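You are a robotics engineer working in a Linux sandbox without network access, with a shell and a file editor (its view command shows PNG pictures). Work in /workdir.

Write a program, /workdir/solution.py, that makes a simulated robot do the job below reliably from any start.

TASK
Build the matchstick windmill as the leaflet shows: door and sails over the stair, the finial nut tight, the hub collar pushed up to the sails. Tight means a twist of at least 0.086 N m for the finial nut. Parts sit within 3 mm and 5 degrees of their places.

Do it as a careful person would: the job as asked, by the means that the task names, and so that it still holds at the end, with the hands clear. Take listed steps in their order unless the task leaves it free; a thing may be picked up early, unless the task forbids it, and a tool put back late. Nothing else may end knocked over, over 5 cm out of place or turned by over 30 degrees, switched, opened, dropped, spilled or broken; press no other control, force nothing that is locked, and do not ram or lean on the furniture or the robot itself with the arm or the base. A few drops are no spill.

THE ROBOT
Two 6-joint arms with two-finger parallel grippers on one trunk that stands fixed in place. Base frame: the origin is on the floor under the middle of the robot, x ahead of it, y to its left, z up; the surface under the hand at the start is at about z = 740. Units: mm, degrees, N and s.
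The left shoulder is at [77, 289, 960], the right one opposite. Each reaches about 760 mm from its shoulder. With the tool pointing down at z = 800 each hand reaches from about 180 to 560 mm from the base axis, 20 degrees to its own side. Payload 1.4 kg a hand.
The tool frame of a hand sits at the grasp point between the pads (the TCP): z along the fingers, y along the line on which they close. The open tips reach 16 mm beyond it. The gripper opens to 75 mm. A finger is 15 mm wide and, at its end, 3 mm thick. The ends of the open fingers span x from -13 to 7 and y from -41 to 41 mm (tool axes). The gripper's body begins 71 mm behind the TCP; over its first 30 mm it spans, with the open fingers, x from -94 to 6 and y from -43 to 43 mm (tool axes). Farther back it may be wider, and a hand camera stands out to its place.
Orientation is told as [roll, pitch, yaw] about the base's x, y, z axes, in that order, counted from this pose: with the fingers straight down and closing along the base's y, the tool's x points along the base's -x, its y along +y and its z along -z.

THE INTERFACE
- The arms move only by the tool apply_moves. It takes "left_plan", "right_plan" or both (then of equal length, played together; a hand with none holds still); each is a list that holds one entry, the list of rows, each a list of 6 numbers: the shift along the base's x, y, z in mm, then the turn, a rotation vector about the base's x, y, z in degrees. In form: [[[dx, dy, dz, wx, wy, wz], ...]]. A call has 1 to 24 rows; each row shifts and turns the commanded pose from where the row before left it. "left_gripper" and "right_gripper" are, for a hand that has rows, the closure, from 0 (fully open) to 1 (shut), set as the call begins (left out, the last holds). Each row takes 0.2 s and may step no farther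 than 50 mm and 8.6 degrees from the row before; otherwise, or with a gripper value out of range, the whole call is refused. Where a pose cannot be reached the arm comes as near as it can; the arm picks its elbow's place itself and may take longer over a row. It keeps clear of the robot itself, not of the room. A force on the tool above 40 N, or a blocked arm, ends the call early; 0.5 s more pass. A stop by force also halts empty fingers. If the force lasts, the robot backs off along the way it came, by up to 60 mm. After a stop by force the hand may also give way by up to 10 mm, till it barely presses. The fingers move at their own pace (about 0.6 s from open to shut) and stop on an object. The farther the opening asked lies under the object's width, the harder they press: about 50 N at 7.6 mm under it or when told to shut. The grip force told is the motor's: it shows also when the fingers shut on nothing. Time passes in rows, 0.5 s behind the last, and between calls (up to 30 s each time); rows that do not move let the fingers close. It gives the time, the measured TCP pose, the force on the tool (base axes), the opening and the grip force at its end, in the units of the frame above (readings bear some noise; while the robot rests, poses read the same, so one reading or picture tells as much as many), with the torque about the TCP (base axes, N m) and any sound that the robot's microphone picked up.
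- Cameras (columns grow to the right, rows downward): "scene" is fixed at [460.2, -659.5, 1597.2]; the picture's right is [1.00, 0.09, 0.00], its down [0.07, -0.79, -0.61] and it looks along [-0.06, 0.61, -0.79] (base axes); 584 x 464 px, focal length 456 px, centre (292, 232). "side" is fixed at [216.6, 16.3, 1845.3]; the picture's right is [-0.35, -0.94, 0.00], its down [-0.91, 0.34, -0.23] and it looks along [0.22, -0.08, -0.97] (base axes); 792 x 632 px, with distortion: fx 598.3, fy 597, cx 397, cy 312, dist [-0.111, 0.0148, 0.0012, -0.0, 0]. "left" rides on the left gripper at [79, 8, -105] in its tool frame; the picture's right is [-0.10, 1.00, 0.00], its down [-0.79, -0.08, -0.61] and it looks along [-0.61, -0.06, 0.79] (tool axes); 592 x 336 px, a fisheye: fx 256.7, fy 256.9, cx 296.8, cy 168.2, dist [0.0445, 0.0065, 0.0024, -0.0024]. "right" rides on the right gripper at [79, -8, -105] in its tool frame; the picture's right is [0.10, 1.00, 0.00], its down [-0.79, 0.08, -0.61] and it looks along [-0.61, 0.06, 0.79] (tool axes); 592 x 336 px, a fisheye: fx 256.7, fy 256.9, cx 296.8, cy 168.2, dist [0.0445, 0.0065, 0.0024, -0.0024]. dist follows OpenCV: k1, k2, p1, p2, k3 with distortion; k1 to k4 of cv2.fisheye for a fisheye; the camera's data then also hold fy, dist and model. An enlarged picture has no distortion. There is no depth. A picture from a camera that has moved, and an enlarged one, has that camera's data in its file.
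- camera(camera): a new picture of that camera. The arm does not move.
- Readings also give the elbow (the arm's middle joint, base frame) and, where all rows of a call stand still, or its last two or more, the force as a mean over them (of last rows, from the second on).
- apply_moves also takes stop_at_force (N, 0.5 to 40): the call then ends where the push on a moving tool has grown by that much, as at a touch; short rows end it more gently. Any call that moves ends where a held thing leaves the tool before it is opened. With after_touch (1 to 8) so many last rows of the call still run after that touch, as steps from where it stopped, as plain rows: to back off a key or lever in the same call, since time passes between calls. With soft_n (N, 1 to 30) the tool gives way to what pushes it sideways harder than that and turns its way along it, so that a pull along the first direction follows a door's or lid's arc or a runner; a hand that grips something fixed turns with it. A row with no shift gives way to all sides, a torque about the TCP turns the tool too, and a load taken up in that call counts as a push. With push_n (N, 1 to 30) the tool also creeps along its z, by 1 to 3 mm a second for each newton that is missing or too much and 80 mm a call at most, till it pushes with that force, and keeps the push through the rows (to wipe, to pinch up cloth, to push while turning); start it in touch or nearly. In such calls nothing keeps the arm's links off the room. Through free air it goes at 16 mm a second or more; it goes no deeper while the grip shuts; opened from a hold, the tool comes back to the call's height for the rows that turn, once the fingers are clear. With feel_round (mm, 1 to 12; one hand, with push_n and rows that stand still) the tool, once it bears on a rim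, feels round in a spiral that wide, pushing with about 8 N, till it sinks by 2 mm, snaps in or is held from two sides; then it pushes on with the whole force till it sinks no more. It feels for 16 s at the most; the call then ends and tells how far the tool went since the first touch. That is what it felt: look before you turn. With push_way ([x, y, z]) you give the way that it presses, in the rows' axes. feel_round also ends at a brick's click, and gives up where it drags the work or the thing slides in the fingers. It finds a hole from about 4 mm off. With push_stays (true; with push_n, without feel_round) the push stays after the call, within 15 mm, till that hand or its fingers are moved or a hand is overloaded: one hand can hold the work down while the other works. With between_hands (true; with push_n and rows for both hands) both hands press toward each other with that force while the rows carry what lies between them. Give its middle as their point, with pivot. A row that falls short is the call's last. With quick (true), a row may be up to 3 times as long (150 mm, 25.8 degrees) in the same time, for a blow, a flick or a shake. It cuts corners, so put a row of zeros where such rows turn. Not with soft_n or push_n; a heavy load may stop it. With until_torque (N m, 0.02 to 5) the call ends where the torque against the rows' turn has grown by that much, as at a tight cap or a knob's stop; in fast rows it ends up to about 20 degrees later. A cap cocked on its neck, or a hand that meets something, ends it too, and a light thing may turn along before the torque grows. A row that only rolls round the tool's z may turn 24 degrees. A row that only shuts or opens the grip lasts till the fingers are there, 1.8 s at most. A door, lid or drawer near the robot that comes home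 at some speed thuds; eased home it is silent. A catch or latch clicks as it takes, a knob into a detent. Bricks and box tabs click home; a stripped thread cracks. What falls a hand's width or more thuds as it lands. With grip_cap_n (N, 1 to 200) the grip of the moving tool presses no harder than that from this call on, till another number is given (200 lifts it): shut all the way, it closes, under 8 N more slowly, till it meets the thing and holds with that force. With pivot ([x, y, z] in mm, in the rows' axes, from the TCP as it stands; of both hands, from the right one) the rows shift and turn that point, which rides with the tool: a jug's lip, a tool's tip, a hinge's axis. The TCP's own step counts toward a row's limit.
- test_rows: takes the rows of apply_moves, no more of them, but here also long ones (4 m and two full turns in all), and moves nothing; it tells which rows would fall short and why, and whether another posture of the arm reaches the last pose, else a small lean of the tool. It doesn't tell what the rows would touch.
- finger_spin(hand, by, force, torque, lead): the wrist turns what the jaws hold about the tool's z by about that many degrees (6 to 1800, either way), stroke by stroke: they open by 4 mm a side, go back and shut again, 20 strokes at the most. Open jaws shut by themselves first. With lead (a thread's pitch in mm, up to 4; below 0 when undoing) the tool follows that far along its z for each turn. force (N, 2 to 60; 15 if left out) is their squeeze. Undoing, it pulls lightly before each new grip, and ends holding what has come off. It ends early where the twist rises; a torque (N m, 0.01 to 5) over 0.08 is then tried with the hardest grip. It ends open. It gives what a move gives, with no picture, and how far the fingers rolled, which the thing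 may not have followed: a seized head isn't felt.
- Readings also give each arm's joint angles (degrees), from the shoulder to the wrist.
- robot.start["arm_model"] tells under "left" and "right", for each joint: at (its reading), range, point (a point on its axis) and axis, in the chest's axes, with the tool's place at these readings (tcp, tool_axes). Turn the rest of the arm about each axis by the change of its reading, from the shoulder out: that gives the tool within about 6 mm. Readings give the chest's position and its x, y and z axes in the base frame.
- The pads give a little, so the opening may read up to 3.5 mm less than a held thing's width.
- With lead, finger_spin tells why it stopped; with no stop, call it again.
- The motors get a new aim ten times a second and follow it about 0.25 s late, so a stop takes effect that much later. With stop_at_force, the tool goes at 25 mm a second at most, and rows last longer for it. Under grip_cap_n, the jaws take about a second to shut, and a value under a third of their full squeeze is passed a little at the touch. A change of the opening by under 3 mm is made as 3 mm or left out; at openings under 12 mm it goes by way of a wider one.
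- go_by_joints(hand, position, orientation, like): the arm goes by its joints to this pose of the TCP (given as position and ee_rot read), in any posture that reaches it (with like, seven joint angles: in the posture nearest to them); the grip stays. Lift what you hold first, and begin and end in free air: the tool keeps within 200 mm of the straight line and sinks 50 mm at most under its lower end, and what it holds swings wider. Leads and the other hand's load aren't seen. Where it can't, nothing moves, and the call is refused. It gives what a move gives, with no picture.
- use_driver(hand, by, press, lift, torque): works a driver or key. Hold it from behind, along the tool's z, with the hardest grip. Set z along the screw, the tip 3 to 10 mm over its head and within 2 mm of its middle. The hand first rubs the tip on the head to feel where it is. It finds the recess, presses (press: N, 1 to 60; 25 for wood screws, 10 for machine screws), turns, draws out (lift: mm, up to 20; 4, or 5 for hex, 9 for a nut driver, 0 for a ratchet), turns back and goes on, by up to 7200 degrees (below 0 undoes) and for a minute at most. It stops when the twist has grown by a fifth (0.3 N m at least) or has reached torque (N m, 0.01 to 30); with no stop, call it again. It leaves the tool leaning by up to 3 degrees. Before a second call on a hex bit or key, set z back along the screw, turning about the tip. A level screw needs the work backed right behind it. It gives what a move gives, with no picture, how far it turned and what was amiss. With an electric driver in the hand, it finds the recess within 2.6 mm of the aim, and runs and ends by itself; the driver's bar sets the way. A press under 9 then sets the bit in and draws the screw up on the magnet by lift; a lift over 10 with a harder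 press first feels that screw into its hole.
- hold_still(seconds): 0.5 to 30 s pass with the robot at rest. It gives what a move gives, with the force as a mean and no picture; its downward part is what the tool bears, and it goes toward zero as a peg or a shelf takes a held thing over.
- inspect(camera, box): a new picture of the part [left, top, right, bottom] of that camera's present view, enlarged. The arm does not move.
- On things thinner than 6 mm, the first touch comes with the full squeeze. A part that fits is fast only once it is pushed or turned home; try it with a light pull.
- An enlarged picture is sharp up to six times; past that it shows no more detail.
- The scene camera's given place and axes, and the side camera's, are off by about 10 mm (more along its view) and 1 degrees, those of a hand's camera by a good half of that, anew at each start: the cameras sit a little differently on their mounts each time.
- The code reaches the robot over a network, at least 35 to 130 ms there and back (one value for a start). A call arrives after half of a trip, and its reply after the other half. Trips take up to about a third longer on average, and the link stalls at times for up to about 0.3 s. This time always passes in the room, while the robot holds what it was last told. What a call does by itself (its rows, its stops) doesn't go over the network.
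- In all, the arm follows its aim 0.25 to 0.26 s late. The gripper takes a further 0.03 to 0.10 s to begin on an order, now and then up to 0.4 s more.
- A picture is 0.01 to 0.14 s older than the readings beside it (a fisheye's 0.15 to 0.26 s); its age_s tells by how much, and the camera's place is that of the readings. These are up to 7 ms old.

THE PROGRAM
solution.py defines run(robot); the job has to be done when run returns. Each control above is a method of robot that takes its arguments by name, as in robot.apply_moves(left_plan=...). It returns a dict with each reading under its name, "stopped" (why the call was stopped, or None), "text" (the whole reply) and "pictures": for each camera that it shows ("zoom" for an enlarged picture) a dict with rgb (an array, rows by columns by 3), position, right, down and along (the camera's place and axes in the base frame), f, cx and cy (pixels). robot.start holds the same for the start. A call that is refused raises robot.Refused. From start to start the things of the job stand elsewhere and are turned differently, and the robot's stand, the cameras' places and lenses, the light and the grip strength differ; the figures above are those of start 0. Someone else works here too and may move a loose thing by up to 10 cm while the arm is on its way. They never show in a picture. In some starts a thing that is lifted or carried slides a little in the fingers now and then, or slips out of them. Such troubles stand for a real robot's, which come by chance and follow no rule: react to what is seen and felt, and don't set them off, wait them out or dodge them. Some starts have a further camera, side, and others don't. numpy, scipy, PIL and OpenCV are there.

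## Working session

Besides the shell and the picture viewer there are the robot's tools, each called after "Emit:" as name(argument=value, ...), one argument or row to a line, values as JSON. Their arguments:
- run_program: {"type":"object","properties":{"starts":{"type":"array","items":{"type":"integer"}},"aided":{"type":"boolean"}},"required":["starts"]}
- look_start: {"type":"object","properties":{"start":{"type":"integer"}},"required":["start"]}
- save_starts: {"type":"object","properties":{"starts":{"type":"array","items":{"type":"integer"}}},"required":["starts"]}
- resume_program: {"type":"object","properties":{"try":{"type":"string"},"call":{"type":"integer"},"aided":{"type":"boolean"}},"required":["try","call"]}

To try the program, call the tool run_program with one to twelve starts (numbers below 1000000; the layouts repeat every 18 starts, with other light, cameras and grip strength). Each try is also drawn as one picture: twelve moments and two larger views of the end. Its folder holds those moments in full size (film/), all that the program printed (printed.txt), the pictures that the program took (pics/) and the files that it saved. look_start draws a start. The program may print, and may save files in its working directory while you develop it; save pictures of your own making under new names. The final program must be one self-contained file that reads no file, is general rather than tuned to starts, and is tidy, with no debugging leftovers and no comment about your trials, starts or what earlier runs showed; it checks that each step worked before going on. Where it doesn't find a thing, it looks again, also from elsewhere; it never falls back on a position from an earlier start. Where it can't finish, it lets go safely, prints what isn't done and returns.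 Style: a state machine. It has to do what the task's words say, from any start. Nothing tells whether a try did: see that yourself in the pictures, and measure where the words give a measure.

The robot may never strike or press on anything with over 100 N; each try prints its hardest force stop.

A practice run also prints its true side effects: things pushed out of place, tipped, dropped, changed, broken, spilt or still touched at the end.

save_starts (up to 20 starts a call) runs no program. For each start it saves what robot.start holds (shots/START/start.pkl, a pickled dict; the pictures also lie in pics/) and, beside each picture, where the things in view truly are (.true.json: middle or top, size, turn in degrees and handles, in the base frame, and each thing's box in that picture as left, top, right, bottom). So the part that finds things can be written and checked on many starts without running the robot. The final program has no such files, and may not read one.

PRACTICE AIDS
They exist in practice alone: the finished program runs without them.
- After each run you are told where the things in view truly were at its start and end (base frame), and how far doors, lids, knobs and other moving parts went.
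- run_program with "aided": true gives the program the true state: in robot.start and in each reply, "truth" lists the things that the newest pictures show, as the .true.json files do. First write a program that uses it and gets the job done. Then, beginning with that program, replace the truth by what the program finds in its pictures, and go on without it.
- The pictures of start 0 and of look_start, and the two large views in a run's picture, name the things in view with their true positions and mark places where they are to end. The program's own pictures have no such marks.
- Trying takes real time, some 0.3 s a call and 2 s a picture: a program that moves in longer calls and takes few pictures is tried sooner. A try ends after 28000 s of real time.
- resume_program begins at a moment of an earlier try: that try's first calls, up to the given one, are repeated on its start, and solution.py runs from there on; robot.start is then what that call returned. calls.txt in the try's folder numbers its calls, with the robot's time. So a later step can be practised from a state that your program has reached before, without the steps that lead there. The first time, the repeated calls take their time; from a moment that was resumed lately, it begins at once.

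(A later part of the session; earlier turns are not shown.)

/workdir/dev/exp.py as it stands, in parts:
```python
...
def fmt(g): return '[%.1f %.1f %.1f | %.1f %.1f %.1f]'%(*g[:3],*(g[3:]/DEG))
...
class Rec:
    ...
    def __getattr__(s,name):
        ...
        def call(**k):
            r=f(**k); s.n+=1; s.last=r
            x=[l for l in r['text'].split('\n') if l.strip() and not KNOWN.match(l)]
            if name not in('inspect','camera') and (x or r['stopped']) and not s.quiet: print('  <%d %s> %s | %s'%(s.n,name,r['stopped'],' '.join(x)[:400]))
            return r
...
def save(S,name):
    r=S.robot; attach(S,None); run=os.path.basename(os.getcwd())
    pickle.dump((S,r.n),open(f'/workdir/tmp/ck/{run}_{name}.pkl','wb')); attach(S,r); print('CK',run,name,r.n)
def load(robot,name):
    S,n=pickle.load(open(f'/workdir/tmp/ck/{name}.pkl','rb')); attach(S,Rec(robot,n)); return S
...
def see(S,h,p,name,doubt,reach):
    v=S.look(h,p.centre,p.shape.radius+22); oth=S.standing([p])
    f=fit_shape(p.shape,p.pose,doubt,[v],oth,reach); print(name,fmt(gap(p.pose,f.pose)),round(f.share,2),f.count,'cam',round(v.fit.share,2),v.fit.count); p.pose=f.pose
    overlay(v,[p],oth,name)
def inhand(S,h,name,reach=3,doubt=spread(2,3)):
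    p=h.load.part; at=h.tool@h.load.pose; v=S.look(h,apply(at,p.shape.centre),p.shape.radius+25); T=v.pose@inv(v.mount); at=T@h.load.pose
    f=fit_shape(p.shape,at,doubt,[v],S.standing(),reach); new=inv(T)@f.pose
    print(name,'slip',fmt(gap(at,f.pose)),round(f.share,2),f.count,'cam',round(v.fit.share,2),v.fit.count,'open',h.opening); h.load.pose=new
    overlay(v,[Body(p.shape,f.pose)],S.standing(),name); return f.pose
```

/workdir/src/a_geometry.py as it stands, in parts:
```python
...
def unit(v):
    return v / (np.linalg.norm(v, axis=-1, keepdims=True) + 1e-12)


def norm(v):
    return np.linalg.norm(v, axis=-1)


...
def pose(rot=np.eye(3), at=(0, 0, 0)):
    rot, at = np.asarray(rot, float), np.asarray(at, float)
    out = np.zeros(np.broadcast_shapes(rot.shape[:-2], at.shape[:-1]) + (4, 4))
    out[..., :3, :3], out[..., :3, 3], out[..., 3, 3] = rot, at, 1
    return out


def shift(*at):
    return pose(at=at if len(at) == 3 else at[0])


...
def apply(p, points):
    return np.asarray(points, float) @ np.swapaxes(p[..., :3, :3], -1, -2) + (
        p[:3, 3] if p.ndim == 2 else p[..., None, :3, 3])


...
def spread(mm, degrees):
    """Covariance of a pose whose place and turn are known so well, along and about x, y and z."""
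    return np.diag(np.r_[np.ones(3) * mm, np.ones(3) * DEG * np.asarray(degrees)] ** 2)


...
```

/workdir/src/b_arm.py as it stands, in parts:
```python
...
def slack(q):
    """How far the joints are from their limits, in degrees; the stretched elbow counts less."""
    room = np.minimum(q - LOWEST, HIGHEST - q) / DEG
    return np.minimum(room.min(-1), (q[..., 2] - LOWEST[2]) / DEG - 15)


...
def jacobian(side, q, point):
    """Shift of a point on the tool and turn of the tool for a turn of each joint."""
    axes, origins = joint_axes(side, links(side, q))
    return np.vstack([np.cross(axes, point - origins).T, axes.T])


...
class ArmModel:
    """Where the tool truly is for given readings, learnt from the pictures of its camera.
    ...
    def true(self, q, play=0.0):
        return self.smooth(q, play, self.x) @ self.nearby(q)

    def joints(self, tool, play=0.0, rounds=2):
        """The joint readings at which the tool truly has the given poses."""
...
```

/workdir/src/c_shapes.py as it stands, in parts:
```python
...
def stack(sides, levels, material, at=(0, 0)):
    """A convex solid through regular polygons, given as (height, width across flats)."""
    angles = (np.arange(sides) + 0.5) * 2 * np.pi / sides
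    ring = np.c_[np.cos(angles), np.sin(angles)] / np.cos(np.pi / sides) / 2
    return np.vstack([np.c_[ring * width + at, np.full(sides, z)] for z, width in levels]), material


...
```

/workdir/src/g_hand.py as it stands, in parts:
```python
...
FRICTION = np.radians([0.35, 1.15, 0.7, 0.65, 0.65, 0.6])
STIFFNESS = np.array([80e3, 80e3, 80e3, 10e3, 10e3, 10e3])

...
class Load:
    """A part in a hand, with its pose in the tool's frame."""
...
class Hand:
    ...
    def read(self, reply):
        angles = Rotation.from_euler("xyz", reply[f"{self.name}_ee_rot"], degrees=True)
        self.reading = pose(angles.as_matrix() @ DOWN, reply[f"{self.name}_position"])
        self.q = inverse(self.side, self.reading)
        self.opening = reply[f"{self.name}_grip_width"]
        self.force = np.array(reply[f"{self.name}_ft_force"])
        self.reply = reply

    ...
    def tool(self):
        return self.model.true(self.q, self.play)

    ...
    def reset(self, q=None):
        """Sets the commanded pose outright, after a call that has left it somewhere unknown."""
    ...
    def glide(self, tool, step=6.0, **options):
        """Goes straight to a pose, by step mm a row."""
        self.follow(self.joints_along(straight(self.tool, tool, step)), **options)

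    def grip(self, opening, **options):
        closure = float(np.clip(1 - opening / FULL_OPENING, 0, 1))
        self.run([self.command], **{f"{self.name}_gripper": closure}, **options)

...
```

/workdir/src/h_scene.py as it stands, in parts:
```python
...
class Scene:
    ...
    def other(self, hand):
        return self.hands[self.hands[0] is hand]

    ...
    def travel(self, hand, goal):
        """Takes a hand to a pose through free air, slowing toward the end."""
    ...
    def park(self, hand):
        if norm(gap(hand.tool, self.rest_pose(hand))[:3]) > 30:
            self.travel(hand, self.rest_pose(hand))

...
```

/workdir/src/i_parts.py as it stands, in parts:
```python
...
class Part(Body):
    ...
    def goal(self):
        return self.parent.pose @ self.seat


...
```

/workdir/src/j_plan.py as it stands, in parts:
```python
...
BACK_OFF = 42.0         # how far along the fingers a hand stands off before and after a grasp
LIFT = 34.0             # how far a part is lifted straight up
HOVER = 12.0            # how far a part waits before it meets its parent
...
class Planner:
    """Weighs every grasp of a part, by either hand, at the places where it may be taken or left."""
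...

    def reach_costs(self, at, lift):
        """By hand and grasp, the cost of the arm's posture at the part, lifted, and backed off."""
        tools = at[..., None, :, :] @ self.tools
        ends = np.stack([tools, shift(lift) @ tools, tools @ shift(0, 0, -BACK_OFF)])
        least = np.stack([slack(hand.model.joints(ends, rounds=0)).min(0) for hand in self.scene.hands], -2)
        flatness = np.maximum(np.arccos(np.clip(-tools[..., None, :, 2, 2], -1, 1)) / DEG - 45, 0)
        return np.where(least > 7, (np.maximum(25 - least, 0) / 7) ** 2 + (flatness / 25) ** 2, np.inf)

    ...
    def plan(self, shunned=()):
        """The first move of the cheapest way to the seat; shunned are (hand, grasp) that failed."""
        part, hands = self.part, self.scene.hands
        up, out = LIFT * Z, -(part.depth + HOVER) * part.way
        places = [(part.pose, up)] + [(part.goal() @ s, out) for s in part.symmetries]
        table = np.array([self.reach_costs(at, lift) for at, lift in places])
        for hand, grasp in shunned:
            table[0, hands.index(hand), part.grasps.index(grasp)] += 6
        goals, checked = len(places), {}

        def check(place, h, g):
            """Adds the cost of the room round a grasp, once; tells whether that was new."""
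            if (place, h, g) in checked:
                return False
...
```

```bash
cd /workdir && head -36 runs/015_start0/printed.txt
```

```text
q3 40
hold
   J2   1.7   1.7   1.7   1.7   1.6   1.6   1.6   1.6
   J3  -1.3  -1.3  -1.3  -1.2  -1.2  -1.2  -1.2  -1.2
   J4   1.7   1.6   1.6   1.6   1.6   1.6   1.6   1.6
   sd [0.   0.05 0.05 0.03 0.   0.  ]
zero rows
   J2   1.6   1.5   1.5   1.5   1.5   1.5   1.5   1.5   1.5   1.5
   J3  -1.2  -1.2  -1.2  -1.2  -1.2  -1.2  -1.2  -1.2  -1.2  -1.2
   J4   1.6   1.6   1.6   1.6   1.6   1.6   1.6   1.6   1.6   1.6
   sd [0.   0.03 0.   0.   0.   0.  ]
tiny J6
   J2   1.4   1.4   1.4   1.4   1.4   1.4   1.4   1.4   1.4   1.4   1.4   1.4   1.4   1.4
   J3  -1.1  -1.1  -1.1  -1.0  -1.1  -1.1  -1.1  -1.0  -1.2  -1.1  -1.1  -1.1  -1.1  -1.1
   J4   1.6   1.6   1.6   1.5   1.5   1.5   1.5   1.5   1.6   1.5   1.5   1.5   1.5   1.5
   sd [0.   0.   0.05 0.05 0.   0.05]
J6 5deg
   J2   1.4   1.4   1.3   1.2   1.5   1.3   1.3   1.2   1.3   1.3   1.3   1.2   1.2   1.3
   J3   0.2   0.2   0.0  -0.6  -0.5  -0.1  -0.5   0.2  -0.2  -0.1   0.2  -0.3  -0.7  -0.4
   J4   0.8   0.5   0.3   0.5   0.6   0.4   0.5   0.2   0.3   0.3   0.2   0.3   0.6   0.5
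   sd [0.03 0.08 0.31 0.17 0.06 0.2 ]
J4
   J2   1.2   1.3   1.3   1.2   1.1   1.2   1.2   1.1   1.1   1.0   1.0   1.0   1.1   1.1
   J3   0.2   0.0   0.0   0.5   0.0  -0.3   0.5  -0.3  -1.2  -1.1  -0.4  -1.0  -0.9   0.1
   J4  -1.0  -1.3  -1.3  -0.8  -0.8  -0.8  -1.4  -0.9  -0.4   0.0  -0.6  -0.8  -0.7  -0.8
   sd [0.06 0.1  0.55 0.35 0.   0.05]
J3
   J2   1.0   1.0   1.0   0.9   0.8   0.9   0.9   0.7   0.5   0.1   0.0   0.0  -0.1   0.1
   J3  -0.9  -1.3  -0.9  -1.5  -1.8  -1.4  -0.4   0.3   2.9   1.0   0.1   1.9  -1.7  -0.5
   J4   0.5   1.4   0.6   0.6   0.6   0.9   0.4  -0.2  -0.7  -1.1  -0.9  -0.6   0.3   0.2
   sd [0.06 0.42 1.36 0.71 0.   0.04]
J3 by go_by_joints
   J2   0.3   0.2   0.3   0.4   0.4   0.5   0.4   0.4   0.5   0.5
   J3   0.1   0.5   0.7  -0.7  -0.9   0.0  -0.5  -0.2   0.7  -0.7
   J4   1.0   0.0   0.0   0.4   0.1   0.1   0.4   0.5   0.6   0.6
   sd [0.05 0.09 0.57 0.31 0.05 0.04]
```

```bash
cd /workdir
cat > solution.py <<'E'
import sys; sys.path.insert(0,'/workdir/dev')
from exp import *
def run(robot):
    S=load(robot,'011_start0_hover'); p=S.parts[1]; h=S.hands[0]; goal=p.goal()
    h.reset(); h.glide(shift(0,0,120)@goal@inv(h.load.pose)); log=[]; E=np.eye(6)*DEG
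    def rec(tag): log.append((tag,h.command.copy(),h.q.copy(),h.reply)); return h.reading[:3,3].copy()
    for q3 in (95,55):
        c=np.radians([40,35 if q3<60 else 15,q3,60,98,-60]); h.run(list(np.linspace(h.command,c,12)[1:])+[c]); print('q3',q3)
        for j,steps in ((4,(.03,.1,.3)),(3,(.03,.1,.3)),(1,(.03,.1)),(0,(.05,))):
            c0=c.copy(); h.run([c0-2*E[j]]*2); c0=c0+1.5*E[j]; h.run(list(np.linspace(c0-3*E[j],c0,6)))
            for st in steps:
                d=jacobian(1,h.q,h.reading[:3,3])[:3,j]*DEG*st; P=[rec('a')]
                for k in range(10): c0=c0+st*E[j]; h.run([c0]); P.append(rec((j,st)))
                D=np.diff(P,axis=0); al=D@unit(d); print('J%d %.2f (%.2f mm):'%(j+1,st,norm(d)),' '.join('%.1f'%a for a in al),'| side',' '.join('%.1f'%a for a in norm(D-np.outer(al,unit(d)))))
    pickle.dump(log,open('log.pkl','wb'))
E
```

```text
(no output)
```

Emit:
resume_program(
  try="011_start0",
  call=45,
)

```text
start 0: the program ran to its end; ended at 244 s after 200 calls; force stops 0; side effects: mill tier is still touched; picture: runs/016_start0/film.png
truly, at the start (base frame, mm): door tier middle [522.0, 294.0, 772.0], turned -36.0 degrees; wide tier middle [306.0, 31.0, 768.0], turned -115.0 degrees; mill gallery middle [343.0, 188.0, 766.0], turned 92.0 degrees; medium tier middle [562.0, 138.0, 772.0], turned -32.0 degrees; narrow tier middle [513.0, 434.0, 772.0], turned -128.0 degrees; door stair middle [599.0, 263.0, 758.0], turned -99.0 degrees; mill head middle [529.0, -172.0, 781.0], turned -40.0 degrees; mill roof middle [594.0, -401.0, 759.0], turned 0.0 degrees; tail vane middle [543.0, -335.0, 778.0], turned -90.0 degrees; wind shaft middle [401.0, -110.0, 760.0], turned -90.0 degrees; sail arm middle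 [493.0, -302.0, 764.0], turned -94.0 degrees; sail arm middle [374.0, -245.0, 818.0], turned 178.0 degrees; hub collar middle [374.0, -340.0, 763.0], turned -90.0 degrees; finial nut middle [557.0, -95.0, 761.0], turned -7.0 degrees; rubbing cork middle [319.0, -532.0, 771.0], turned -90.0 degrees; burnisher middle [389.0, -532.0, 779.0], turned -90.0 degrees
truly, at the end (base frame, mm): door tier middle [491.0, 13.0, 998.0], turned -61.0 degrees; wide tier middle [306.0, 31.0, 768.0], turned -115.0 degrees; mill gallery middle [343.0, 188.0, 766.0], turned 92.0 degrees; medium tier middle [562.0, 138.0, 772.0], turned -32.0 degrees; narrow tier middle [513.0, 434.0, 772.0], turned -128.0 degrees; door stair middle [599.0, 263.0, 758.0], turned -99.0 degrees; mill head middle [529.0, -172.0, 781.0], turned -40.0 degrees; mill roof middle [594.0, -401.0, 759.0], turned 0.0 degrees; tail vane middle [543.0, -335.0, 778.0], turned -90.0 degrees; wind shaft middle [401.0, -110.0, 760.0], turned -90.0 degrees; sail arm middle [493.0, -302.0, 764.0], turned -94.0 degrees; sail arm middle [374.0, -245.0, 818.0], turned 172.0 degrees; hub collar middle [374.0, -340.0, 763.0], turned -90.0 degrees; finial nut middle [557.0, -98.0, 760.0], turned -90.0 degrees; mill ground middle [489.0, 30.0, 763.0], turned -90.0 degrees; windmill kit board middle [474.0, 30.0, 759.0], turned -90.0 degrees
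q3 95
J5 0.03 (0.09 mm): 0.6 0.0 0.0 0.0 0.2 0.1 0.0 0.2 0.1 0.5 | side 0.1 0.0 0.1 0.0 0.0 0.1 0.0 0.1 0.1 0.1
J5 0.10 (0.30 mm): 0.2 0.0 0.2 0.5 0.3 0.0 0.9 0.2 0.2 0.8 | side 0.0 0.0 0.1 0.3 0.1 0.0 0.4 0.0 0.1 0.2
J5 0.30 (0.89 mm): 0.4 0.3 1.4 0.7 1.3 0.9 0.9 0.8 0.8 0.9 | side 0.1 0.1 0.3 0.2 0.2 0.1 0.1 0.2 0.1 0.3
J4 0.03 (0.12 mm): 0.4 0.0 0.1 0.0 0.1 0.1 0.1 0.0 0.0 0.1 | side 0.0 0.0 0.1 0.3 0.2 0.1 0.1 0.0 0.2 0.1
J4 0.10 (0.41 mm): 2.4 0.4 -0.0 0.1 0.3 0.0 0.4 -0.1 2.9 0.0 | side 0.1 0.2 0.2 0.1 0.0 0.0 0.4 0.2 0.4 0.0
J4 0.30 (1.23 mm): -0.0 2.3 1.0 0.1 2.3 0.4 0.5 2.4 0.1 3.3 | side 0.2 0.3 0.2 0.2 0.1 0.1 0.2 0.1 0.2 0.3
J2 0.03 (0.18 mm): -0.0 0.1 0.0 0.1 0.0 3.0 0.1 0.0 -0.0 0.1 | side 0.5 0.0 0.0 0.0 0.1 0.3 0.1 0.0 0.1 0.0
J2 0.10 (0.59 mm): 0.2 -0.0 0.4 0.1 2.7 0.2 0.0 0.3 -0.0 0.0 | side 0.0 0.1 0.0 0.0 0.2 0.1 0.0 0.0 0.2 0.2
J1 0.05 (0.32 mm): 0.1 0.1 0.9 0.1 0.0 0.1 0.1 0.8 0.1 0.1 | side 0.0 0.0 0.3 0.0 0.0 0.0 0.1 0.2 0.1 0.1
q3 55
J5 0.03 (0.09 mm): 0.4 0.7 0.1 0.1 0.1 -0.0 0.2 0.0 0.6 0.1 | side 0.0 0.5 0.1 0.1 0.1 0.1 0.1 0.1 0.3 0.1
J5 0.10 (0.30 mm): 0.0 0.0 0.8 0.1 -0.0 0.4 0.1 0.5 0.1 0.0 | side 0.1 0.0 0.2 0.4 0.1 0.1 0.1 0.2 0.1 0.0
J5 0.30 (0.89 mm): 1.8 0.3 1.5 0.2 1.4 0.8 1.1 1.2 0.4 1.2 | side 0.3 0.1 0.1 0.1 0.2 0.2 0.3 0.2 0.2 0.1
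J4 0.03 (0.12 mm): 0.5 0.0 -0.1 0.0 0.0 0.0 -0.0 -0.0 0.0 0.0 | side 0.2 0.0 0.1 0.2 0.0 0.0 0.1 0.2 0.0 0.1
J4 0.10 (0.41 mm): 0.0 1.1 -0.1 0.3 -0.1 0.4 1.7 1.3 0.1 0.0 | side 0.0 0.2 0.2 0.3 0.2 0.3 1.4 0.2 0.1 0.0
J4 0.30 (1.23 mm): 2.1 2.5 0.0 2.8 0.1 2.3 0.4 -0.0 2.7 0.3 | side 0.2 0.2 0.1 0.4 0.2 0.4 0.4 0.8 0.2 0.3
J2 0.03 (0.26 mm): 3.3 0.2 0.0 0.1 0.1 0.1 0.3 0.1 0.1 4.5 | side 0.2 0.0 0.0 0.0 0.0 0.0 0.4 0.0 0.3 0.4
J2 0.10 (0.87 mm): 0.0 0.0 0.0 0.1 0.1 6.0 0.4 0.1 0.0 -0.0 | side 0.2 0.0 0.1 0.0 0.0 0.6 0.3 0.1 0.1 0.2
J1 0.05 (0.45 mm): 0.1 0.4 1.4 0.1 0.1 0.1 1.5 0.6 0.5 0.1 | side 0.1 0.1 0.5 0.1 0.1 0.1 0.1 0.2 0.2 0.1
```

```bash
cd /workdir
python3 - <<'E'
s=open('src/g_hand.py').read()
s=s.replace('''    def grip(self, opening''','''    def line_up(self, point, spot, way, tolerance=0.45):
        """Sets two joints so that a turn of a third carries a point of the tool through a spot.

        A joint cannot make a small step, for it sticks and then slips; so it takes a run-up, from
        the side away from the work, until it happens to stop in the right place. Gives the third
        joint and its turn for a millimetre along way.
        """
        slopes = jacobian(self.side, self.q, apply(self.tool, point))[:3].T
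        driver = int(np.argmax(np.abs(unit(slopes) @ way) - 0.1 * (norm(slopes) < 300) - (norm(slopes) < 120)))
        pair = list(max(itertools.combinations(np.delete(np.arange(5), driver), 2), key=lambda two: abs(
            np.linalg.det(unit(slopes[[driver, *two]]))) / (norm(slopes) * SCATTER)[list(two)].sum()))
        sides = np.where(slopes @ way > 0, 1.0, -1.0)
        rest, lead = self.q.copy(), FRICTION * 1.25
        for attempt in range(14):
            turns = np.zeros(6)
            for _ in range(2):
                reached = apply(self.model.true(self.q + turns, self.play), point)
                turns[[driver] + pair] += np.linalg.solve(slopes[[driver] + pair].T, spot - reached)
            across = (slopes - np.outer(slopes @ way / (slopes[driver] @ way), slopes[driver])) * turns[:, None]
            print('   up',driver,pair,attempt,across.sum(0).round(1),'gap',((spot-apply(self.tool,point))@way).round(1))
            if norm(across.sum(0)) < tolerance * (1 + attempt / 14):
                break
            moving = [j for j in pair if norm(across[j]) > 0.6 * tolerance] or pair
            play = np.where(np.isin(np.arange(6), moving), sides, self.play)
            wanted = self.q + turns + ArmModel.BACKLASH * (play - self.play)
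            back, fore = rest.copy(), rest.copy()
            back[moving] = (wanted - sides * (RUN_UP + FRICTION))[moving]
            fore[moving] = (wanted + sides * lead)[moving]
            self.run([back, back, back, fore, fore])
            self.play[moving] = sides[moving]
            lead[moving] += 0.6 * (sides * (wanted - self.q))[moving]
            rest[moving] = (self.q + 0.3 * sides * FRICTION)[moving]
        return driver, 1 / (slopes[driver] @ way), rest

    def grip(self, opening''')
s=s.replace('''STIFFNESS = ''','''RUN_UP = np.radians([0.6, 1.0, 1.0, 1.2, 0.9, 1.0])
SCATTER = np.radians([0.12, 0.35, 0.35, 0.17, 0.1, 0.2])
STIFFNESS = ''')
open('src/g_hand.py','w').write(s)
s=open('src/j_plan.py').read()
s=s.replace('''        least = np.stack([slack(hand.model.joints(ends, rounds=0)).min(0) for hand in self.scene.hands], -2)
''','''        joints = np.stack([hand.model.joints(ends, rounds=0) for hand in self.scene.hands], -3)
        least, stretch = slack(joints).min(0), np.maximum(90 - joints[0, ..., 2] / DEG, 0)
''')
s=s.replace('''        return np.where(least > 7, (np.maximum(25 - least, 0) / 7) ** 2 + (flatness / 25) ** 2, np.inf)''','''        cost = (np.maximum(20 - least, 0) / 7) ** 2 + (flatness / 25) ** 2 + care * (stretch / 20) ** 2
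        return np.where(least > 5, cost, np.inf)''')
s=s.replace("def reach_costs(self, at, lift):","def reach_costs(self, at, lift, care=1.0):")
s=s.replace("table = np.array([self.reach_costs(at, lift) for at, lift in places])","table = np.array([self.reach_costs(at, lift, 1 if lift is up else 3) for at, lift in places])")
open('src/j_plan.py','w').write(s)
E
cat >> dev/exp.py <<'E'
def pick(S,p,cap=25,m=None):
    m=m or Planner(S,p).plan(); h=m.hand; g=m.grasp; T=m.target@g.tool
    print('==',p.name,h.name,g.width,m.pick_opening,m.final,'lean',round(np.arccos(-T[2,2])/DEG),h.model.joints(p.pose@g.tool)/DEG,h.model.joints(T)/DEG)
    S.park(S.other(h)); S.travel(h,p.pose@g.tool@shift(0,0,-BACK_OFF)); h.grip(m.pick_opening)
    level=max(r[2,:3]@(s[:3,:3].T@p.pose[2,:3]) for r,_ in p.rests for s in p.symmetries)>.999
    d=spread([3,3,.3],[.3,.3,5]) if level else spread(3,5)
    see(S,h,p,p.name[:4]+'_pre',d,5); h.glide(p.pose@g.tool); print('miss',fmt(gap(p.pose@g.tool,h.tool)))
    h.grip(0,grip_cap_n=cap); h.run([h.command]*3)
    h.load=Load(p,inv(h.tool)@p.pose); h.glide(shift(0,0,LIFT)@h.tool); inhand(S,h,p.name[:4]+'_lifted'); return m
def peck(S,h,goal,tries=5,mouth=(0,0,0),hover=4):
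    p=h.load.part
    def off(): return gap(goal,h.tool@h.load.pose)
    for k in range(tries):
        h.glide(shift(-p.way*(p.depth+hover))@goal@inv(h.load.pose),3); inhand(S,h,p.name[:4]+'_hover',1.5,spread(.7,1))
        j,rate,rest=h.line_up(apply(h.load.pose,mouth),apply(goal,mouth)-p.way*(p.depth-.3),p.way)
        c=rest.copy(); c[j]=h.q[j]+rate*(-off()[:3]@p.way-p.depth+4)+np.sign(rate)*FRICTION[j]*1.3; a=off()
        h.run(list(np.linspace(rest,c,5))+[c]); print(' peck',fmt(a),fmt(off()),h.force)
        if -off()[:3]@p.way<p.depth-2: return True
    return False
def press(h,F,point,n=3):
    c=h.q+jacobian(h.side,h.q,apply(h.reading,point)).T@np.r_[F,0,0,0]/STIFFNESS
    h.run(list(np.linspace(h.command,c,n+1)[1:])+[c,c])
E
cat > solution.py <<'E'
import sys; sys.path.insert(0,'/workdir/dev')
from exp import *
def run(robot):
    S=load(robot,'009_start0_cal')
    for h in S.hands: h.reset()
    for p in S.parts[:3]:
        m=pick(S,p); h=m.hand; goal=m.target
        S.travel(h,shift(-p.way*(p.depth+HOVER))@goal@inv(h.load.pose))
        def off(): return fmt(gap(goal,h.tool@h.load.pose))
        if not peck(S,h,goal): return
        h.glide(shift(2*p.way)@goal@inv(h.load.pose),3); print('down',off(),h.force)
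        for F in (5,12,25): press(h,F*p.way,h.load.pose[:3,3]); print(F,off(),h.force)
        press(h,0*Z,(0,0,0)); print('relaxed',off(),h.force); at=inhand(S,h,'in'); print(fmt(gap(goal,at)))
        h.glide(shift(-8*p.way)@h.tool,2); print('pull',off(),h.force); at=inhand(S,h,'pull'); print(fmt(gap(goal,at)))
        h.glide(shift(2*p.way)@goal@inv(h.load.pose),3); press(h,6*p.way,h.load.pose[:3,3]); press(h,0*Z,(0,0,0))
        h.grip(m.leave_opening); p.pose=h.tool@h.load.pose; h.load=None; h.glide(h.tool@shift(0,0,-BACK_OFF))
        see(S,h,p,'left',spread(2,3),2); print('final',fmt(gap(goal,p.pose)))
    save(S,'three')
E
```

```text
(no output)
```

Emit:
resume_program(
  try="009_start0",
  call=33,
)

```text
start 0: the program ran to its end; ended at 232 s after 128 calls; force stops 0; side effects: none; picture: runs/017_start0/film.png
truly, at the start (base frame, mm): door tier middle [522.0, 294.0, 772.0], turned -36.0 degrees; wide tier middle [306.0, 31.0, 768.0], turned -115.0 degrees; mill gallery middle [343.0, 188.0, 766.0], turned 92.0 degrees; medium tier middle [562.0, 138.0, 772.0], turned -32.0 degrees; narrow tier middle [513.0, 434.0, 772.0], turned -128.0 degrees; door stair middle [599.0, 263.0, 758.0], turned -99.0 degrees; mill head middle [529.0, -172.0, 781.0], turned -40.0 degrees; mill roof middle [594.0, -401.0, 759.0], turned 0.0 degrees; tail vane middle [543.0, -335.0, 778.0], turned -90.0 degrees; wind shaft middle [401.0, -110.0, 760.0], turned -90.0 degrees; sail arm middle [493.0, -302.0, 764.0], turned -94.0 degrees; sail arm middle [374.0, -245.0, 818.0], turned 178.0 degrees; hub collar middle [374.0, -340.0, 763.0], turned -90.0 degrees; finial nut middle [557.0, -95.0, 761.0], turned -7.0 degrees; rubbing cork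 middle [319.0, -532.0, 771.0], turned -90.0 degrees; burnisher middle [389.0, -532.0, 779.0], turned -90.0 degrees
truly, at the end (base frame, mm): door tier middle [498.0, 30.0, 784.0], turned -89.0 degrees; wide tier middle [498.0, 30.0, 814.0], turned 1.0 degrees; mill gallery middle [343.0, 188.0, 766.0], turned 92.0 degrees; medium tier middle [562.0, 138.0, 772.0], turned -32.0 degrees; narrow tier middle [513.0, 434.0, 772.0], turned -128.0 degrees; door stair middle [450.0, 31.0, 770.0], turned -91.0 degrees; mill head middle [529.0, -172.0, 781.0], turned -40.0 degrees; mill roof middle [594.0, -401.0, 759.0], turned 0.0 degrees; tail vane middle [544.0, -335.0, 778.0], turned -90.0 degrees; wind shaft middle [401.0, -110.0, 760.0], turned -90.0 degrees; sail arm middle [493.0, -302.0, 764.0], turned -94.0 degrees; sail arm middle [374.0, -245.0, 818.0], turned 169.0 degrees; hub collar middle [374.0, -340.0, 763.0], turned -90.0 degrees; finial nut middle [557.0, -98.0, 760.0], turned -90.0 degrees; mill ground middle [489.0, 30.0, 763.0], turned -90.0 degrees; windmill kit board middle [474.0, 30.0, 759.0], turned -90.0 degrees
3), np.int64(4)] 5 [ 1.5 -0.7  0. ] gap 4.7
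   up 1 [np.int64(3), np.int64(4)] 6 [-0.5  1.2  0. ] gap 6.1
   up 1 [np.int64(3), np.int64(4)] 7 [-1.2  1.1  0. ] gap 6.5
   up 1 [np.int64(3), np.int64(4)] 8 [-0.2  0.1  0. ] gap 5.8
 peck [1.6 -1.2 16.5 | 0.1 -0.3 -0.0] [0.2 -0.2 11.2 | 0.4 0.2 -0.1] [-3.4  2.8  3. ]
wide_hover slip [-0.4 -0.0 -0.3 | -0.2 0.1 0.1] 0.77 182 cam 0.93 156 open 52.5
   up 1 [np.int64(3), np.int64(4)] 0 [1.3 0.1 0. ] gap 0.5
   up 1 [np.int64(3), np.int64(4)] 1 [ 1.6 -2.1  0. ] gap -0.3
   up 1 [np.int64(3), np.int64(4)] 2 [0.7 2.  0. ] gap 0.7
   up 1 [np.int64(3), np.int64(4)] 3 [ 0.9 -1.1  0. ] gap 0.2
   up 1 [np.int64(3), np.int64(4)] 4 [-0.7 -0.2  0. ] gap 1.3
   up 1 [np.int64(3), np.int64(4)] 5 [-0.2  0.4  0. ] gap 1.0
 peck [0.5 -0.6 11.7 | -0.3 -0.1 0.1] [0.2 -0.4 10.9 | -0.3 0.0 0.1] [-3.2  1.7  2.8]
wide_hover slip [-0.0 0.1 0.4 | 0.0 -0.1 0.1] 0.76 182 cam 0.93 157 open 52.5
   up 1 [np.int64(3), np.int64(4)] 0 [ 1.9 -1.7  0. ] gap 1.0
   up 1 [np.int64(3), np.int64(4)] 1 [ 1.  -0.9  0. ] gap 1.0
   up 1 [np.int64(3), np.int64(4)] 2 [-0.7  0.4  0. ] gap 2.4
   up 1 [np.int64(3), np.int64(4)] 3 [ 0.1 -0.5  0. ] gap 1.8
 peck [0.4 0.1 12.5 | -0.1 0.0 0.1] [-0.5 0.6 9.2 | 0.2 0.3 0.1] [-2.7  1.8  1.6]
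wide_hover slip [-0.2 -0.1 -0.3 | -0.1 0.0 -0.0] 0.81 191 cam 0.94 153 open 52.5
   up 1 [np.int64(3), np.int64(4)] 0 [ 0.9 -1.7  0. ] gap 0.4
   up 1 [np.int64(3), np.int64(4)] 1 [3.  0.6 0. ] gap 0.3
   up 1 [np.int64(3), np.int64(4)] 2 [ 1.  -0.8  0. ] gap 1.6
   up 1 [np.int64(3), np.int64(4)] 3 [-0.3  0.7  0. ] gap 2.3
   up 1 [np.int64(3), np.int64(4)] 4 [-0.2  1.5  0. ] gap 2.4
   up 1 [np.int64(3), np.int64(4)] 5 [-0.  -1.3  0. ] gap 2.1
   up 1 [np.int64(3), np.int64(4)] 6 [-0.6  0.   0. ] gap 2.6
 peck [1.2 -0.5 13.3 | -0.0 0.0 -0.1] [0.3 0.2 7.5 | 0.3 0.5 -0.1] [-2.2  2.4  1.1]
down [0.6 -0.6 -0.3 | -0.1 -0.2 -0.1] [0.7 0.2 1.4]
5 [0.2 -0.3 -1.3 | -0.1 -0.1 -0.1] [ 0.6 -1.2  3.1]
12 [-2.7 0.3 -4.9 | 0.1 0.6 -0.3] [ 1.4 -0.5  9.7]
25 [-7.0 2.1 -12.3 | 0.5 1.7 -0.5] [ 0.6 -0.6 23.2]
relaxed [-0.7 -0.3 -3.2 | 0.1 0.2 -0.1] [ 1.  -1.2  3.7]
in slip [-0.3 -0.2 0.4 | -0.4 -0.8 -0.1] 0.76 167 cam 0.94 141 open 52.5
[0.5 -0.0 0.0 | -0.4 -0.9 -0.0]
pull [0.4 0.4 5.4 | -0.2 -0.9 -0.0] [ 0.5 -0.8 -1.8]
pull slip [0.4 0.0 0.1 | 0.1 -0.1 -0.1] 0.79 193 cam 0.92 146 open 52.5
[-0.2 0.7 2.6 | -0.0 -0.6 -0.1]
left [-0.2 -1.5 1.1 | -0.3 -0.8 0.2] 0.87 237 cam 0.94 134
final [0.0 -0.1 -0.1 | -0.2 -0.7 0.2]
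CK 017_start0 three 161
```

```bash
cd /workdir && sed 's/np.int64//g' runs/017_start0/printed.txt | head -75
```

```text
== stair left 24 40 True lean 30 [ 3.   51.99 80.1  15.12 85.91 -3.77] [ 38.35  40.53  97.02  15.11 106.53  36.15]
stai_pre [0.8 0.6 0.2 | -0.0 -0.0 -0.1] 0.94 178 cam 0.93 27
miss [0.1 0.9 0.0 | 0.1 0.0 0.0]
stai_lifted slip [0.3 0.2 0.3 | -0.2 0.7 0.6] 0.72 114 cam 0.81 43 open 23.1
stai_hover slip [-0.2 0.1 0.4 | -0.0 -0.3 0.1] 0.72 108 cam 0.95 229 open 23.1
   up 1 [(3), (4)] 0 [4.6 0.3 0. ] gap 6.0
   up 1 [(3), (4)] 1 [ 0.8 -0.2  0. ] gap 6.5
   up 1 [(3), (4)] 2 [-0.3  0.3  0. ] gap 6.5
 peck [2.3 -2.1 13.2 | -0.2 -1.4 0.7] [-0.6 -0.2 6.8 | 0.3 -0.6 0.6] [-3.7  3.1  4.3]
stai_hover slip [-0.3 0.2 -0.1 | 0.0 0.0 0.0] 0.72 114 cam 0.93 213 open 23.1
   up 1 [(3), (4)] 0 [ 0.7 -0.4  0. ] gap 2.6
   up 1 [(3), (4)] 1 [-0.4 -0.2  0. ] gap 3.4
 peck [1.4 -0.7 10.1 | -0.2 -0.2 0.1] [-0.7 1.0 1.8 | 0.3 0.5 0.1] [-1.   1.2  1. ]
down [-0.3 -0.6 0.1 | 0.1 0.1 -0.0] [-0.3 -0.2  4.6]
5 [-0.8 -0.5 -0.3 | 0.1 0.2 -0.0] [ 2.4 -1.5  5.5]
12 [-2.3 -0.2 -2.4 | 0.1 0.6 -0.1] [ 1.2 -0.3 10.4]
25 [-7.5 0.9 -9.1 | 0.5 1.6 -0.4] [ 0.5 -1.  21.1]
relaxed [-3.2 -1.5 -4.2 | 0.2 0.6 -0.3] [ 0.7 -0.2  5.5]
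in slip [-1.1 -0.1 -0.5 | 0.3 -1.1 -0.4] 0.54 50 cam 0.41 96 open 23.4
[-4.7 -2.2 -4.5 | 0.4 -0.5 -0.7]
pull [-3.2 -2.1 -1.2 | 0.4 -0.6 -0.6] [-0.1 -1.2 -2.1]
pull slip [-0.5 0.1 0.1 | -0.0 -0.1 0.1] 0.44 60 cam 0.57 136 open 23.4
[-3.3 -1.5 -1.0 | 0.5 -0.6 -0.6]
left [-0.6 0.7 0.1 | -0.1 0.4 0.2] 0.6 95 cam 0.97 221
final [-2.4 0.5 -2.0 | -0.2 0.7 -0.1]
== door tier left 58 74 True lean 30 [  1.36  35.77 109.09   2.59  94.12  10.39] [ 30.39  43.95  90.36  13.42  81.24 -11.15]
door_pre [0.8 0.4 0.0 | 0.1 0.0 0.7] 0.76 151 cam 0.8 104
miss [-0.7 0.2 -1.1 | -0.1 -0.0 -0.0]
door_lifted slip [0.8 1.0 -0.4 | 0.2 0.3 0.2] 0.68 146 cam 0.84 125 open 57.7
door_hover slip [-0.2 -0.1 0.7 | -0.5 0.1 -0.5] 0.72 154 cam 0.92 154 open 57.7
   up 1 [(3), (4)] 0 [ 1.4 -0.7  0. ] gap 4.3
   up 1 [(3), (4)] 1 [ 1.5 -0.9  0. ] gap 4.1
   up 1 [(3), (4)] 2 [ 0.4 -0.1  0. ] gap 4.4
 peck [1.0 -0.7 15.1 | -0.5 -0.3 -0.6] [-1.0 0.7 10.8 | -0.2 0.2 -0.6] [-1.9  1.2  3.4]
door_hover slip [0.0 0.1 -0.2 | -0.0 0.0 0.1] 0.72 155 cam 0.9 157 open 57.7
   up 1 [(3), (4)] 0 [ 0.2 -2.3  0. ] gap 2.9
   up 1 [(3), (4)] 1 [ 1.1 -0.3  0. ] gap 3.1
   up 1 [(3), (4)] 2 [-0.7 -1.5  0. ] gap 3.4
   up 1 [(3), (4)] 3 [1.6 0.8 0. ] gap 3.1
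   up 1 [(3), (4)] 4 [-0.2 -0.9  0. ] gap 3.3
   up 1 [(3), (4)] 5 [ 0.2 -0.   0. ] gap 3.5
 peck [0.8 -0.6 14.2 | -0.3 0.2 -0.0] [-0.7 0.6 6.2 | 0.1 0.9 0.0] [-3.6  2.   1.6]
down [-0.4 0.3 -0.8 | 0.2 0.1 0.1] [0.4 0.2 5.1]
5 [-1.5 0.3 -1.4 | 0.2 0.3 0.0] [-1.2  0.4  5.1]
12 [-3.0 1.0 -3.9 | 0.4 0.7 0.1] [-0.1 -0.9 11.4]
25 [-7.1 3.5 -9.8 | 0.9 1.5 0.1] [ 1.2 -0.7 22.2]
relaxed [-1.7 0.9 -2.9 | 0.4 0.4 0.2] [-1.7  0.5  3.4]
in slip [-0.3 -0.2 0.2 | 0.1 -0.2 -0.3] 0.64 130 cam 0.74 104 open 57.7
[0.4 0.4 -0.1 | 0.3 -0.0 0.1]
pull [1.5 0.2 4.0 | 0.3 0.0 0.1] [ 0.7 -0.7 -2.6]
pull slip [0.1 0.1 -0.0 | 0.0 0.0 0.1] 0.67 135 cam 0.84 136 open 57.7
[-0.2 0.5 1.9 | 0.5 0.4 0.1]
left [0.3 -0.8 1.4 | -0.0 -0.2 0.2] 0.91 188 cam 0.88 196
final [0.4 -0.4 -0.1 | 0.1 -0.0 0.3]
== wide tier left 53 69 True lean 40 [ 40.99  21.98 135.76  -3.82  60.21 -71.8 ] [ 37.58  37.91  96.8    8.68 111.93  32.5 ]
wide_pre [-0.1 -1.2 -0.6 | -0.4 0.1 -1.1] 0.86 227 cam 0.89 51
miss [0.2 -1.5 0.4 | 0.3 0.3 -0.0]
wide_lifted slip [2.8 -3.1 0.4 | -0.1 -1.4 -0.6] 0.79 192 cam 0.88 67 open 52.5
wide_hover slip [-0.1 0.4 -0.2 | 0.3 -0.1 -0.1] 0.73 173 cam 0.92 146 open 52.5
   up 1 [(3), (4)] 0 [ 0.6 -0.1  0. ] gap 5.5
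   up 1 [(3), (4)] 1 [ 3.9 -1.1  0. ] gap 3.3
   up 1 [(3), (4)] 2 [-0.5  0.6  0. ] gap 6.0
   up 1 [(3), (4)] 3 [0.4 0.6 0. ] gap 5.5
   up 1 [(3), (4)] 4 [ 0.  -1.1  0. ] gap 5.6
   up 1 [(3), (4)] 5 [ 1.5 -0.7  0. ] gap 4.7
   up 1 [(3), (4)] 6 [-0.5  1.2  0. ] gap 6.1
   up 1 [(3), (4)] 7 [-1.2  1.1  0. ] gap 6.5
   up 1 [(3), (4)] 8 [-0.2  0.1  0. ] gap 5.8
 peck [1.6 -1.2 16.5 | 0.1 -0.3 -0.0] [0.2 -0.2 11.2 | 0.4 0.2 -0.1] [-3.4  2.8  3. ]
wide_hover slip [-0.4 -0.0 -0.3 | -0.2 0.1 0.1] 0.77 182 cam 0.93 156 open 52.5
   up 1 [(3), (4)] 0 [1.3 0.1 0. ] gap 0.5
   up 1 [(3), (4)] 1 [ 1.6 -2.1  0. ] gap -0.3
   up 1 [(3), (4)] 2 [0.7 2.  0. ] gap 0.7
   up 1 [(3), (4)] 3 [ 0.9 -1.1  0. ] gap 0.2
   up 1 [(3), (4)] 4 [-0.7 -0.2  0. ] gap 1.3
```

```bash
cd /workdir
sed -i "/print('   up'/d" src/g_hand.py
cat > solution.py <<'E'
import sys; sys.path.insert(0,'/workdir/dev')
from exp import *
def run(robot):
    S=load(robot,'017_start0_three'); rng=np.random.default_rng(0)
    for p in S.parts[3:7]:
        m=pick(S,p); h=m.hand; goal=m.target
        S.travel(h,shift(-p.way*(p.depth+HOVER))@goal@inv(h.load.pose)); inhand(S,h,'hover',1.5,spread(.7,1)); save(S,p.name[:4])
        def off(): return gap(goal,h.tool@h.load.pose)
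        for k in range(3):
            a=rng.uniform(0,6.3); o=np.array([np.cos(a),np.sin(a),0])*1.8
            h.glide(shift(o-p.way*(p.depth+HOVER))@goal@inv(h.load.pose),4)
            h.glide(shift(o-p.way*(p.depth-3))@goal@inv(h.load.pose),3); a=off(); t=h.reply['t']
            if a[2]>p.depth-2:
                h.run([h.command]*2,push_n=8,push_way=[0,0,-1],feel_round=4); print(' feel',fmt(a),fmt(off()),h.force,round(h.reply['t']-t,1)); h.reset(); h.reset()
                h.command=h.command
            else: print(' direct',fmt(a))
            if k<2: h.glide(shift(0,0,p.depth+8-off()[2])@h.tool,3); inhand(S,h,'hover',2,spread(.7,1))
        if off()[2]>p.depth-3:
            if not peck(S,h,goal,8): return
        h.glide(shift(2*p.way)@goal@inv(h.load.pose),3); press(h,4*p.way,h.load.pose[:3,3]); press(h,0*Z,(0,0,0))
        h.grip(m.leave_opening); p.pose=goal; h.load=None; h.glide(h.tool@shift(0,0,-BACK_OFF))
        see(S,h,p,'left',spread(2,3),3); print('final',fmt(gap(goal,p.pose)))
    save(S,'head_on')
E
```

```text
(no output)
```

Emit:
resume_program(
  try="017_start0",
  call=161,
)

```text
start 0: the program crashed; ended at 263 s after 14 calls; force stops 0; side effects: mill gallery is still touched; picture: runs/018_start0/film.png
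truly, at the start (base frame, mm): door tier middle [522.0, 294.0, 772.0], turned -36.0 degrees; wide tier middle [306.0, 31.0, 768.0], turned -115.0 degrees; mill gallery middle [343.0, 188.0, 766.0], turned 92.0 degrees; medium tier middle [562.0, 138.0, 772.0], turned -32.0 degrees; narrow tier middle [513.0, 434.0, 772.0], turned -128.0 degrees; door stair middle [599.0, 263.0, 758.0], turned -99.0 degrees; mill head middle [529.0, -172.0, 781.0], turned -40.0 degrees; mill roof middle [594.0, -401.0, 759.0], turned 0.0 degrees; tail vane middle [543.0, -335.0, 778.0], turned -90.0 degrees; wind shaft middle [401.0, -110.0, 760.0], turned -90.0 degrees; sail arm middle [493.0, -302.0, 764.0], turned -94.0 degrees; sail arm middle [374.0, -245.0, 818.0], turned 178.0 degrees; hub collar middle [374.0, -340.0, 763.0], turned -90.0 degrees; finial nut middle [557.0, -95.0, 761.0], turned -7.0 degrees; rubbing cork middle [319.0, -532.0, 771.0], turned -90.0 degrees; burnisher middle [389.0, -532.0, 779.0], turned -90.0 degrees
truly, at the end (base frame, mm): door tier middle [499.0, 30.0, 784.0], turned -90.0 degrees; wide tier middle [498.0, 29.0, 815.0], turned 1.0 degrees; mill gallery middle [497.0, 30.0, 840.0], turned 1.0 degrees; medium tier middle [562.0, 138.0, 772.0], turned -32.0 degrees; narrow tier middle [513.0, 434.0, 772.0], turned -128.0 degrees; door stair middle [450.0, 30.0, 770.0], turned -91.0 degrees; mill head middle [529.0, -172.0, 781.0], turned -40.0 degrees; mill roof middle [594.0, -401.0, 759.0], turned 0.0 degrees; tail vane middle [544.0, -335.0, 778.0], turned -90.0 degrees; wind shaft middle [401.0, -110.0, 760.0], turned -90.0 degrees; sail arm middle [493.0, -302.0, 764.0], turned -94.0 degrees; sail arm middle [374.0, -245.0,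 818.0], turned 163.0 degrees; hub collar middle [374.0, -340.0, 763.0], turned -90.0 degrees; finial nut middle [557.0, -98.0, 760.0], turned -90.0 degrees; mill ground middle [489.0, 30.0, 763.0], turned -90.0 degrees; windmill kit board middle [474.0, 30.0, 759.0], turned -90.0 degrees
== gallery left 49 65 True lean 31 [ 31.5   19.22 134.18  17.31 117.8   78.28] [ 30.64  37.93  86.35  22.66  81.88 -10.64]
gall_pre [0.4 0.5 0.1 | -0.0 -0.1 0.0] 0.77 232 cam 0.88 261
miss [-0.9 0.8 -0.7 | 0.2 0.4 -0.1]
gall_lifted slip [0.4 0.4 -0.4 | -0.1 -0.0 0.1] 0.57 166 cam 0.81 212 open 48.6
hover slip [0.2 -0.6 0.5 | -0.1 0.1 -0.1] 0.48 138 cam 0.71 245 open 48.6
CK 018_start0 gall 172
  <175 apply_moves> stopped in row 2 (left hand): it sank and bears again, or is held from two sides; the commanded pose is now the measured one | the left tool went since the first touch: [-2.3, 1.1, -9.3] stopped in row 2 (left hand): it sank and bears again, or is held from two sides; the commanded pose is now the measured one
Traceback (most recent call last):
  File "solution.py", line 14, in run
    h.run([h.command]*2,push_n=8,push_way=[0,0,-1],feel_round=4); print(' feel',fmt(a),fmt(off()),h.force,round(h.reply['t']-t,1)); h.reset(); h.reset()
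    ~~~~~^^^^^^^^^^^^^^^^^^^^^^^^^^^^^^^^^^^^^^^^^^^^^^^^^^^^^^^
  File "/workdir/src/g_hand.py", line 81, in run
    raise Trouble(f"the {self.name} arm was stopped: {self.reply['stopped']}")
g_hand.Trouble: the left arm was stopped: stopped in row 2 (left hand): it sank and bears again, or is held from two sides; the commanded pose is now the measured one
```

```bash
cd /workdir && python3 - <<'E'
s=open('solution.py').read()
s=s.replace("""                h.run([h.command]*2,push_n=8,push_way=[0,0,-1],feel_round=4); print(' feel',fmt(a),fmt(off()),h.force,round(h.reply['t']-t,1)); h.reset(); h.reset()
                h.command=h.command
""","""                try: h.run([h.command]*2,push_n=8,push_way=[0,0,-1],feel_round=4)
                except Trouble: pass
                print(' feel',fmt(a),fmt(off()),h.force,round(h.reply['t']-t,1)); h.reset()
""")
open('solution.py','w').write(s)
s=open('dev/exp.py').read()
s=s.replace("print('  <%d %s> %s | %s'%(s.n,name,r['stopped'],' '.join(x)[:400]))","print('  <%d %s> %s'%(s.n,name,' '.join(x)[:200]))")
open('dev/exp.py','w').write(s)
E
```

```text
(no output)
```

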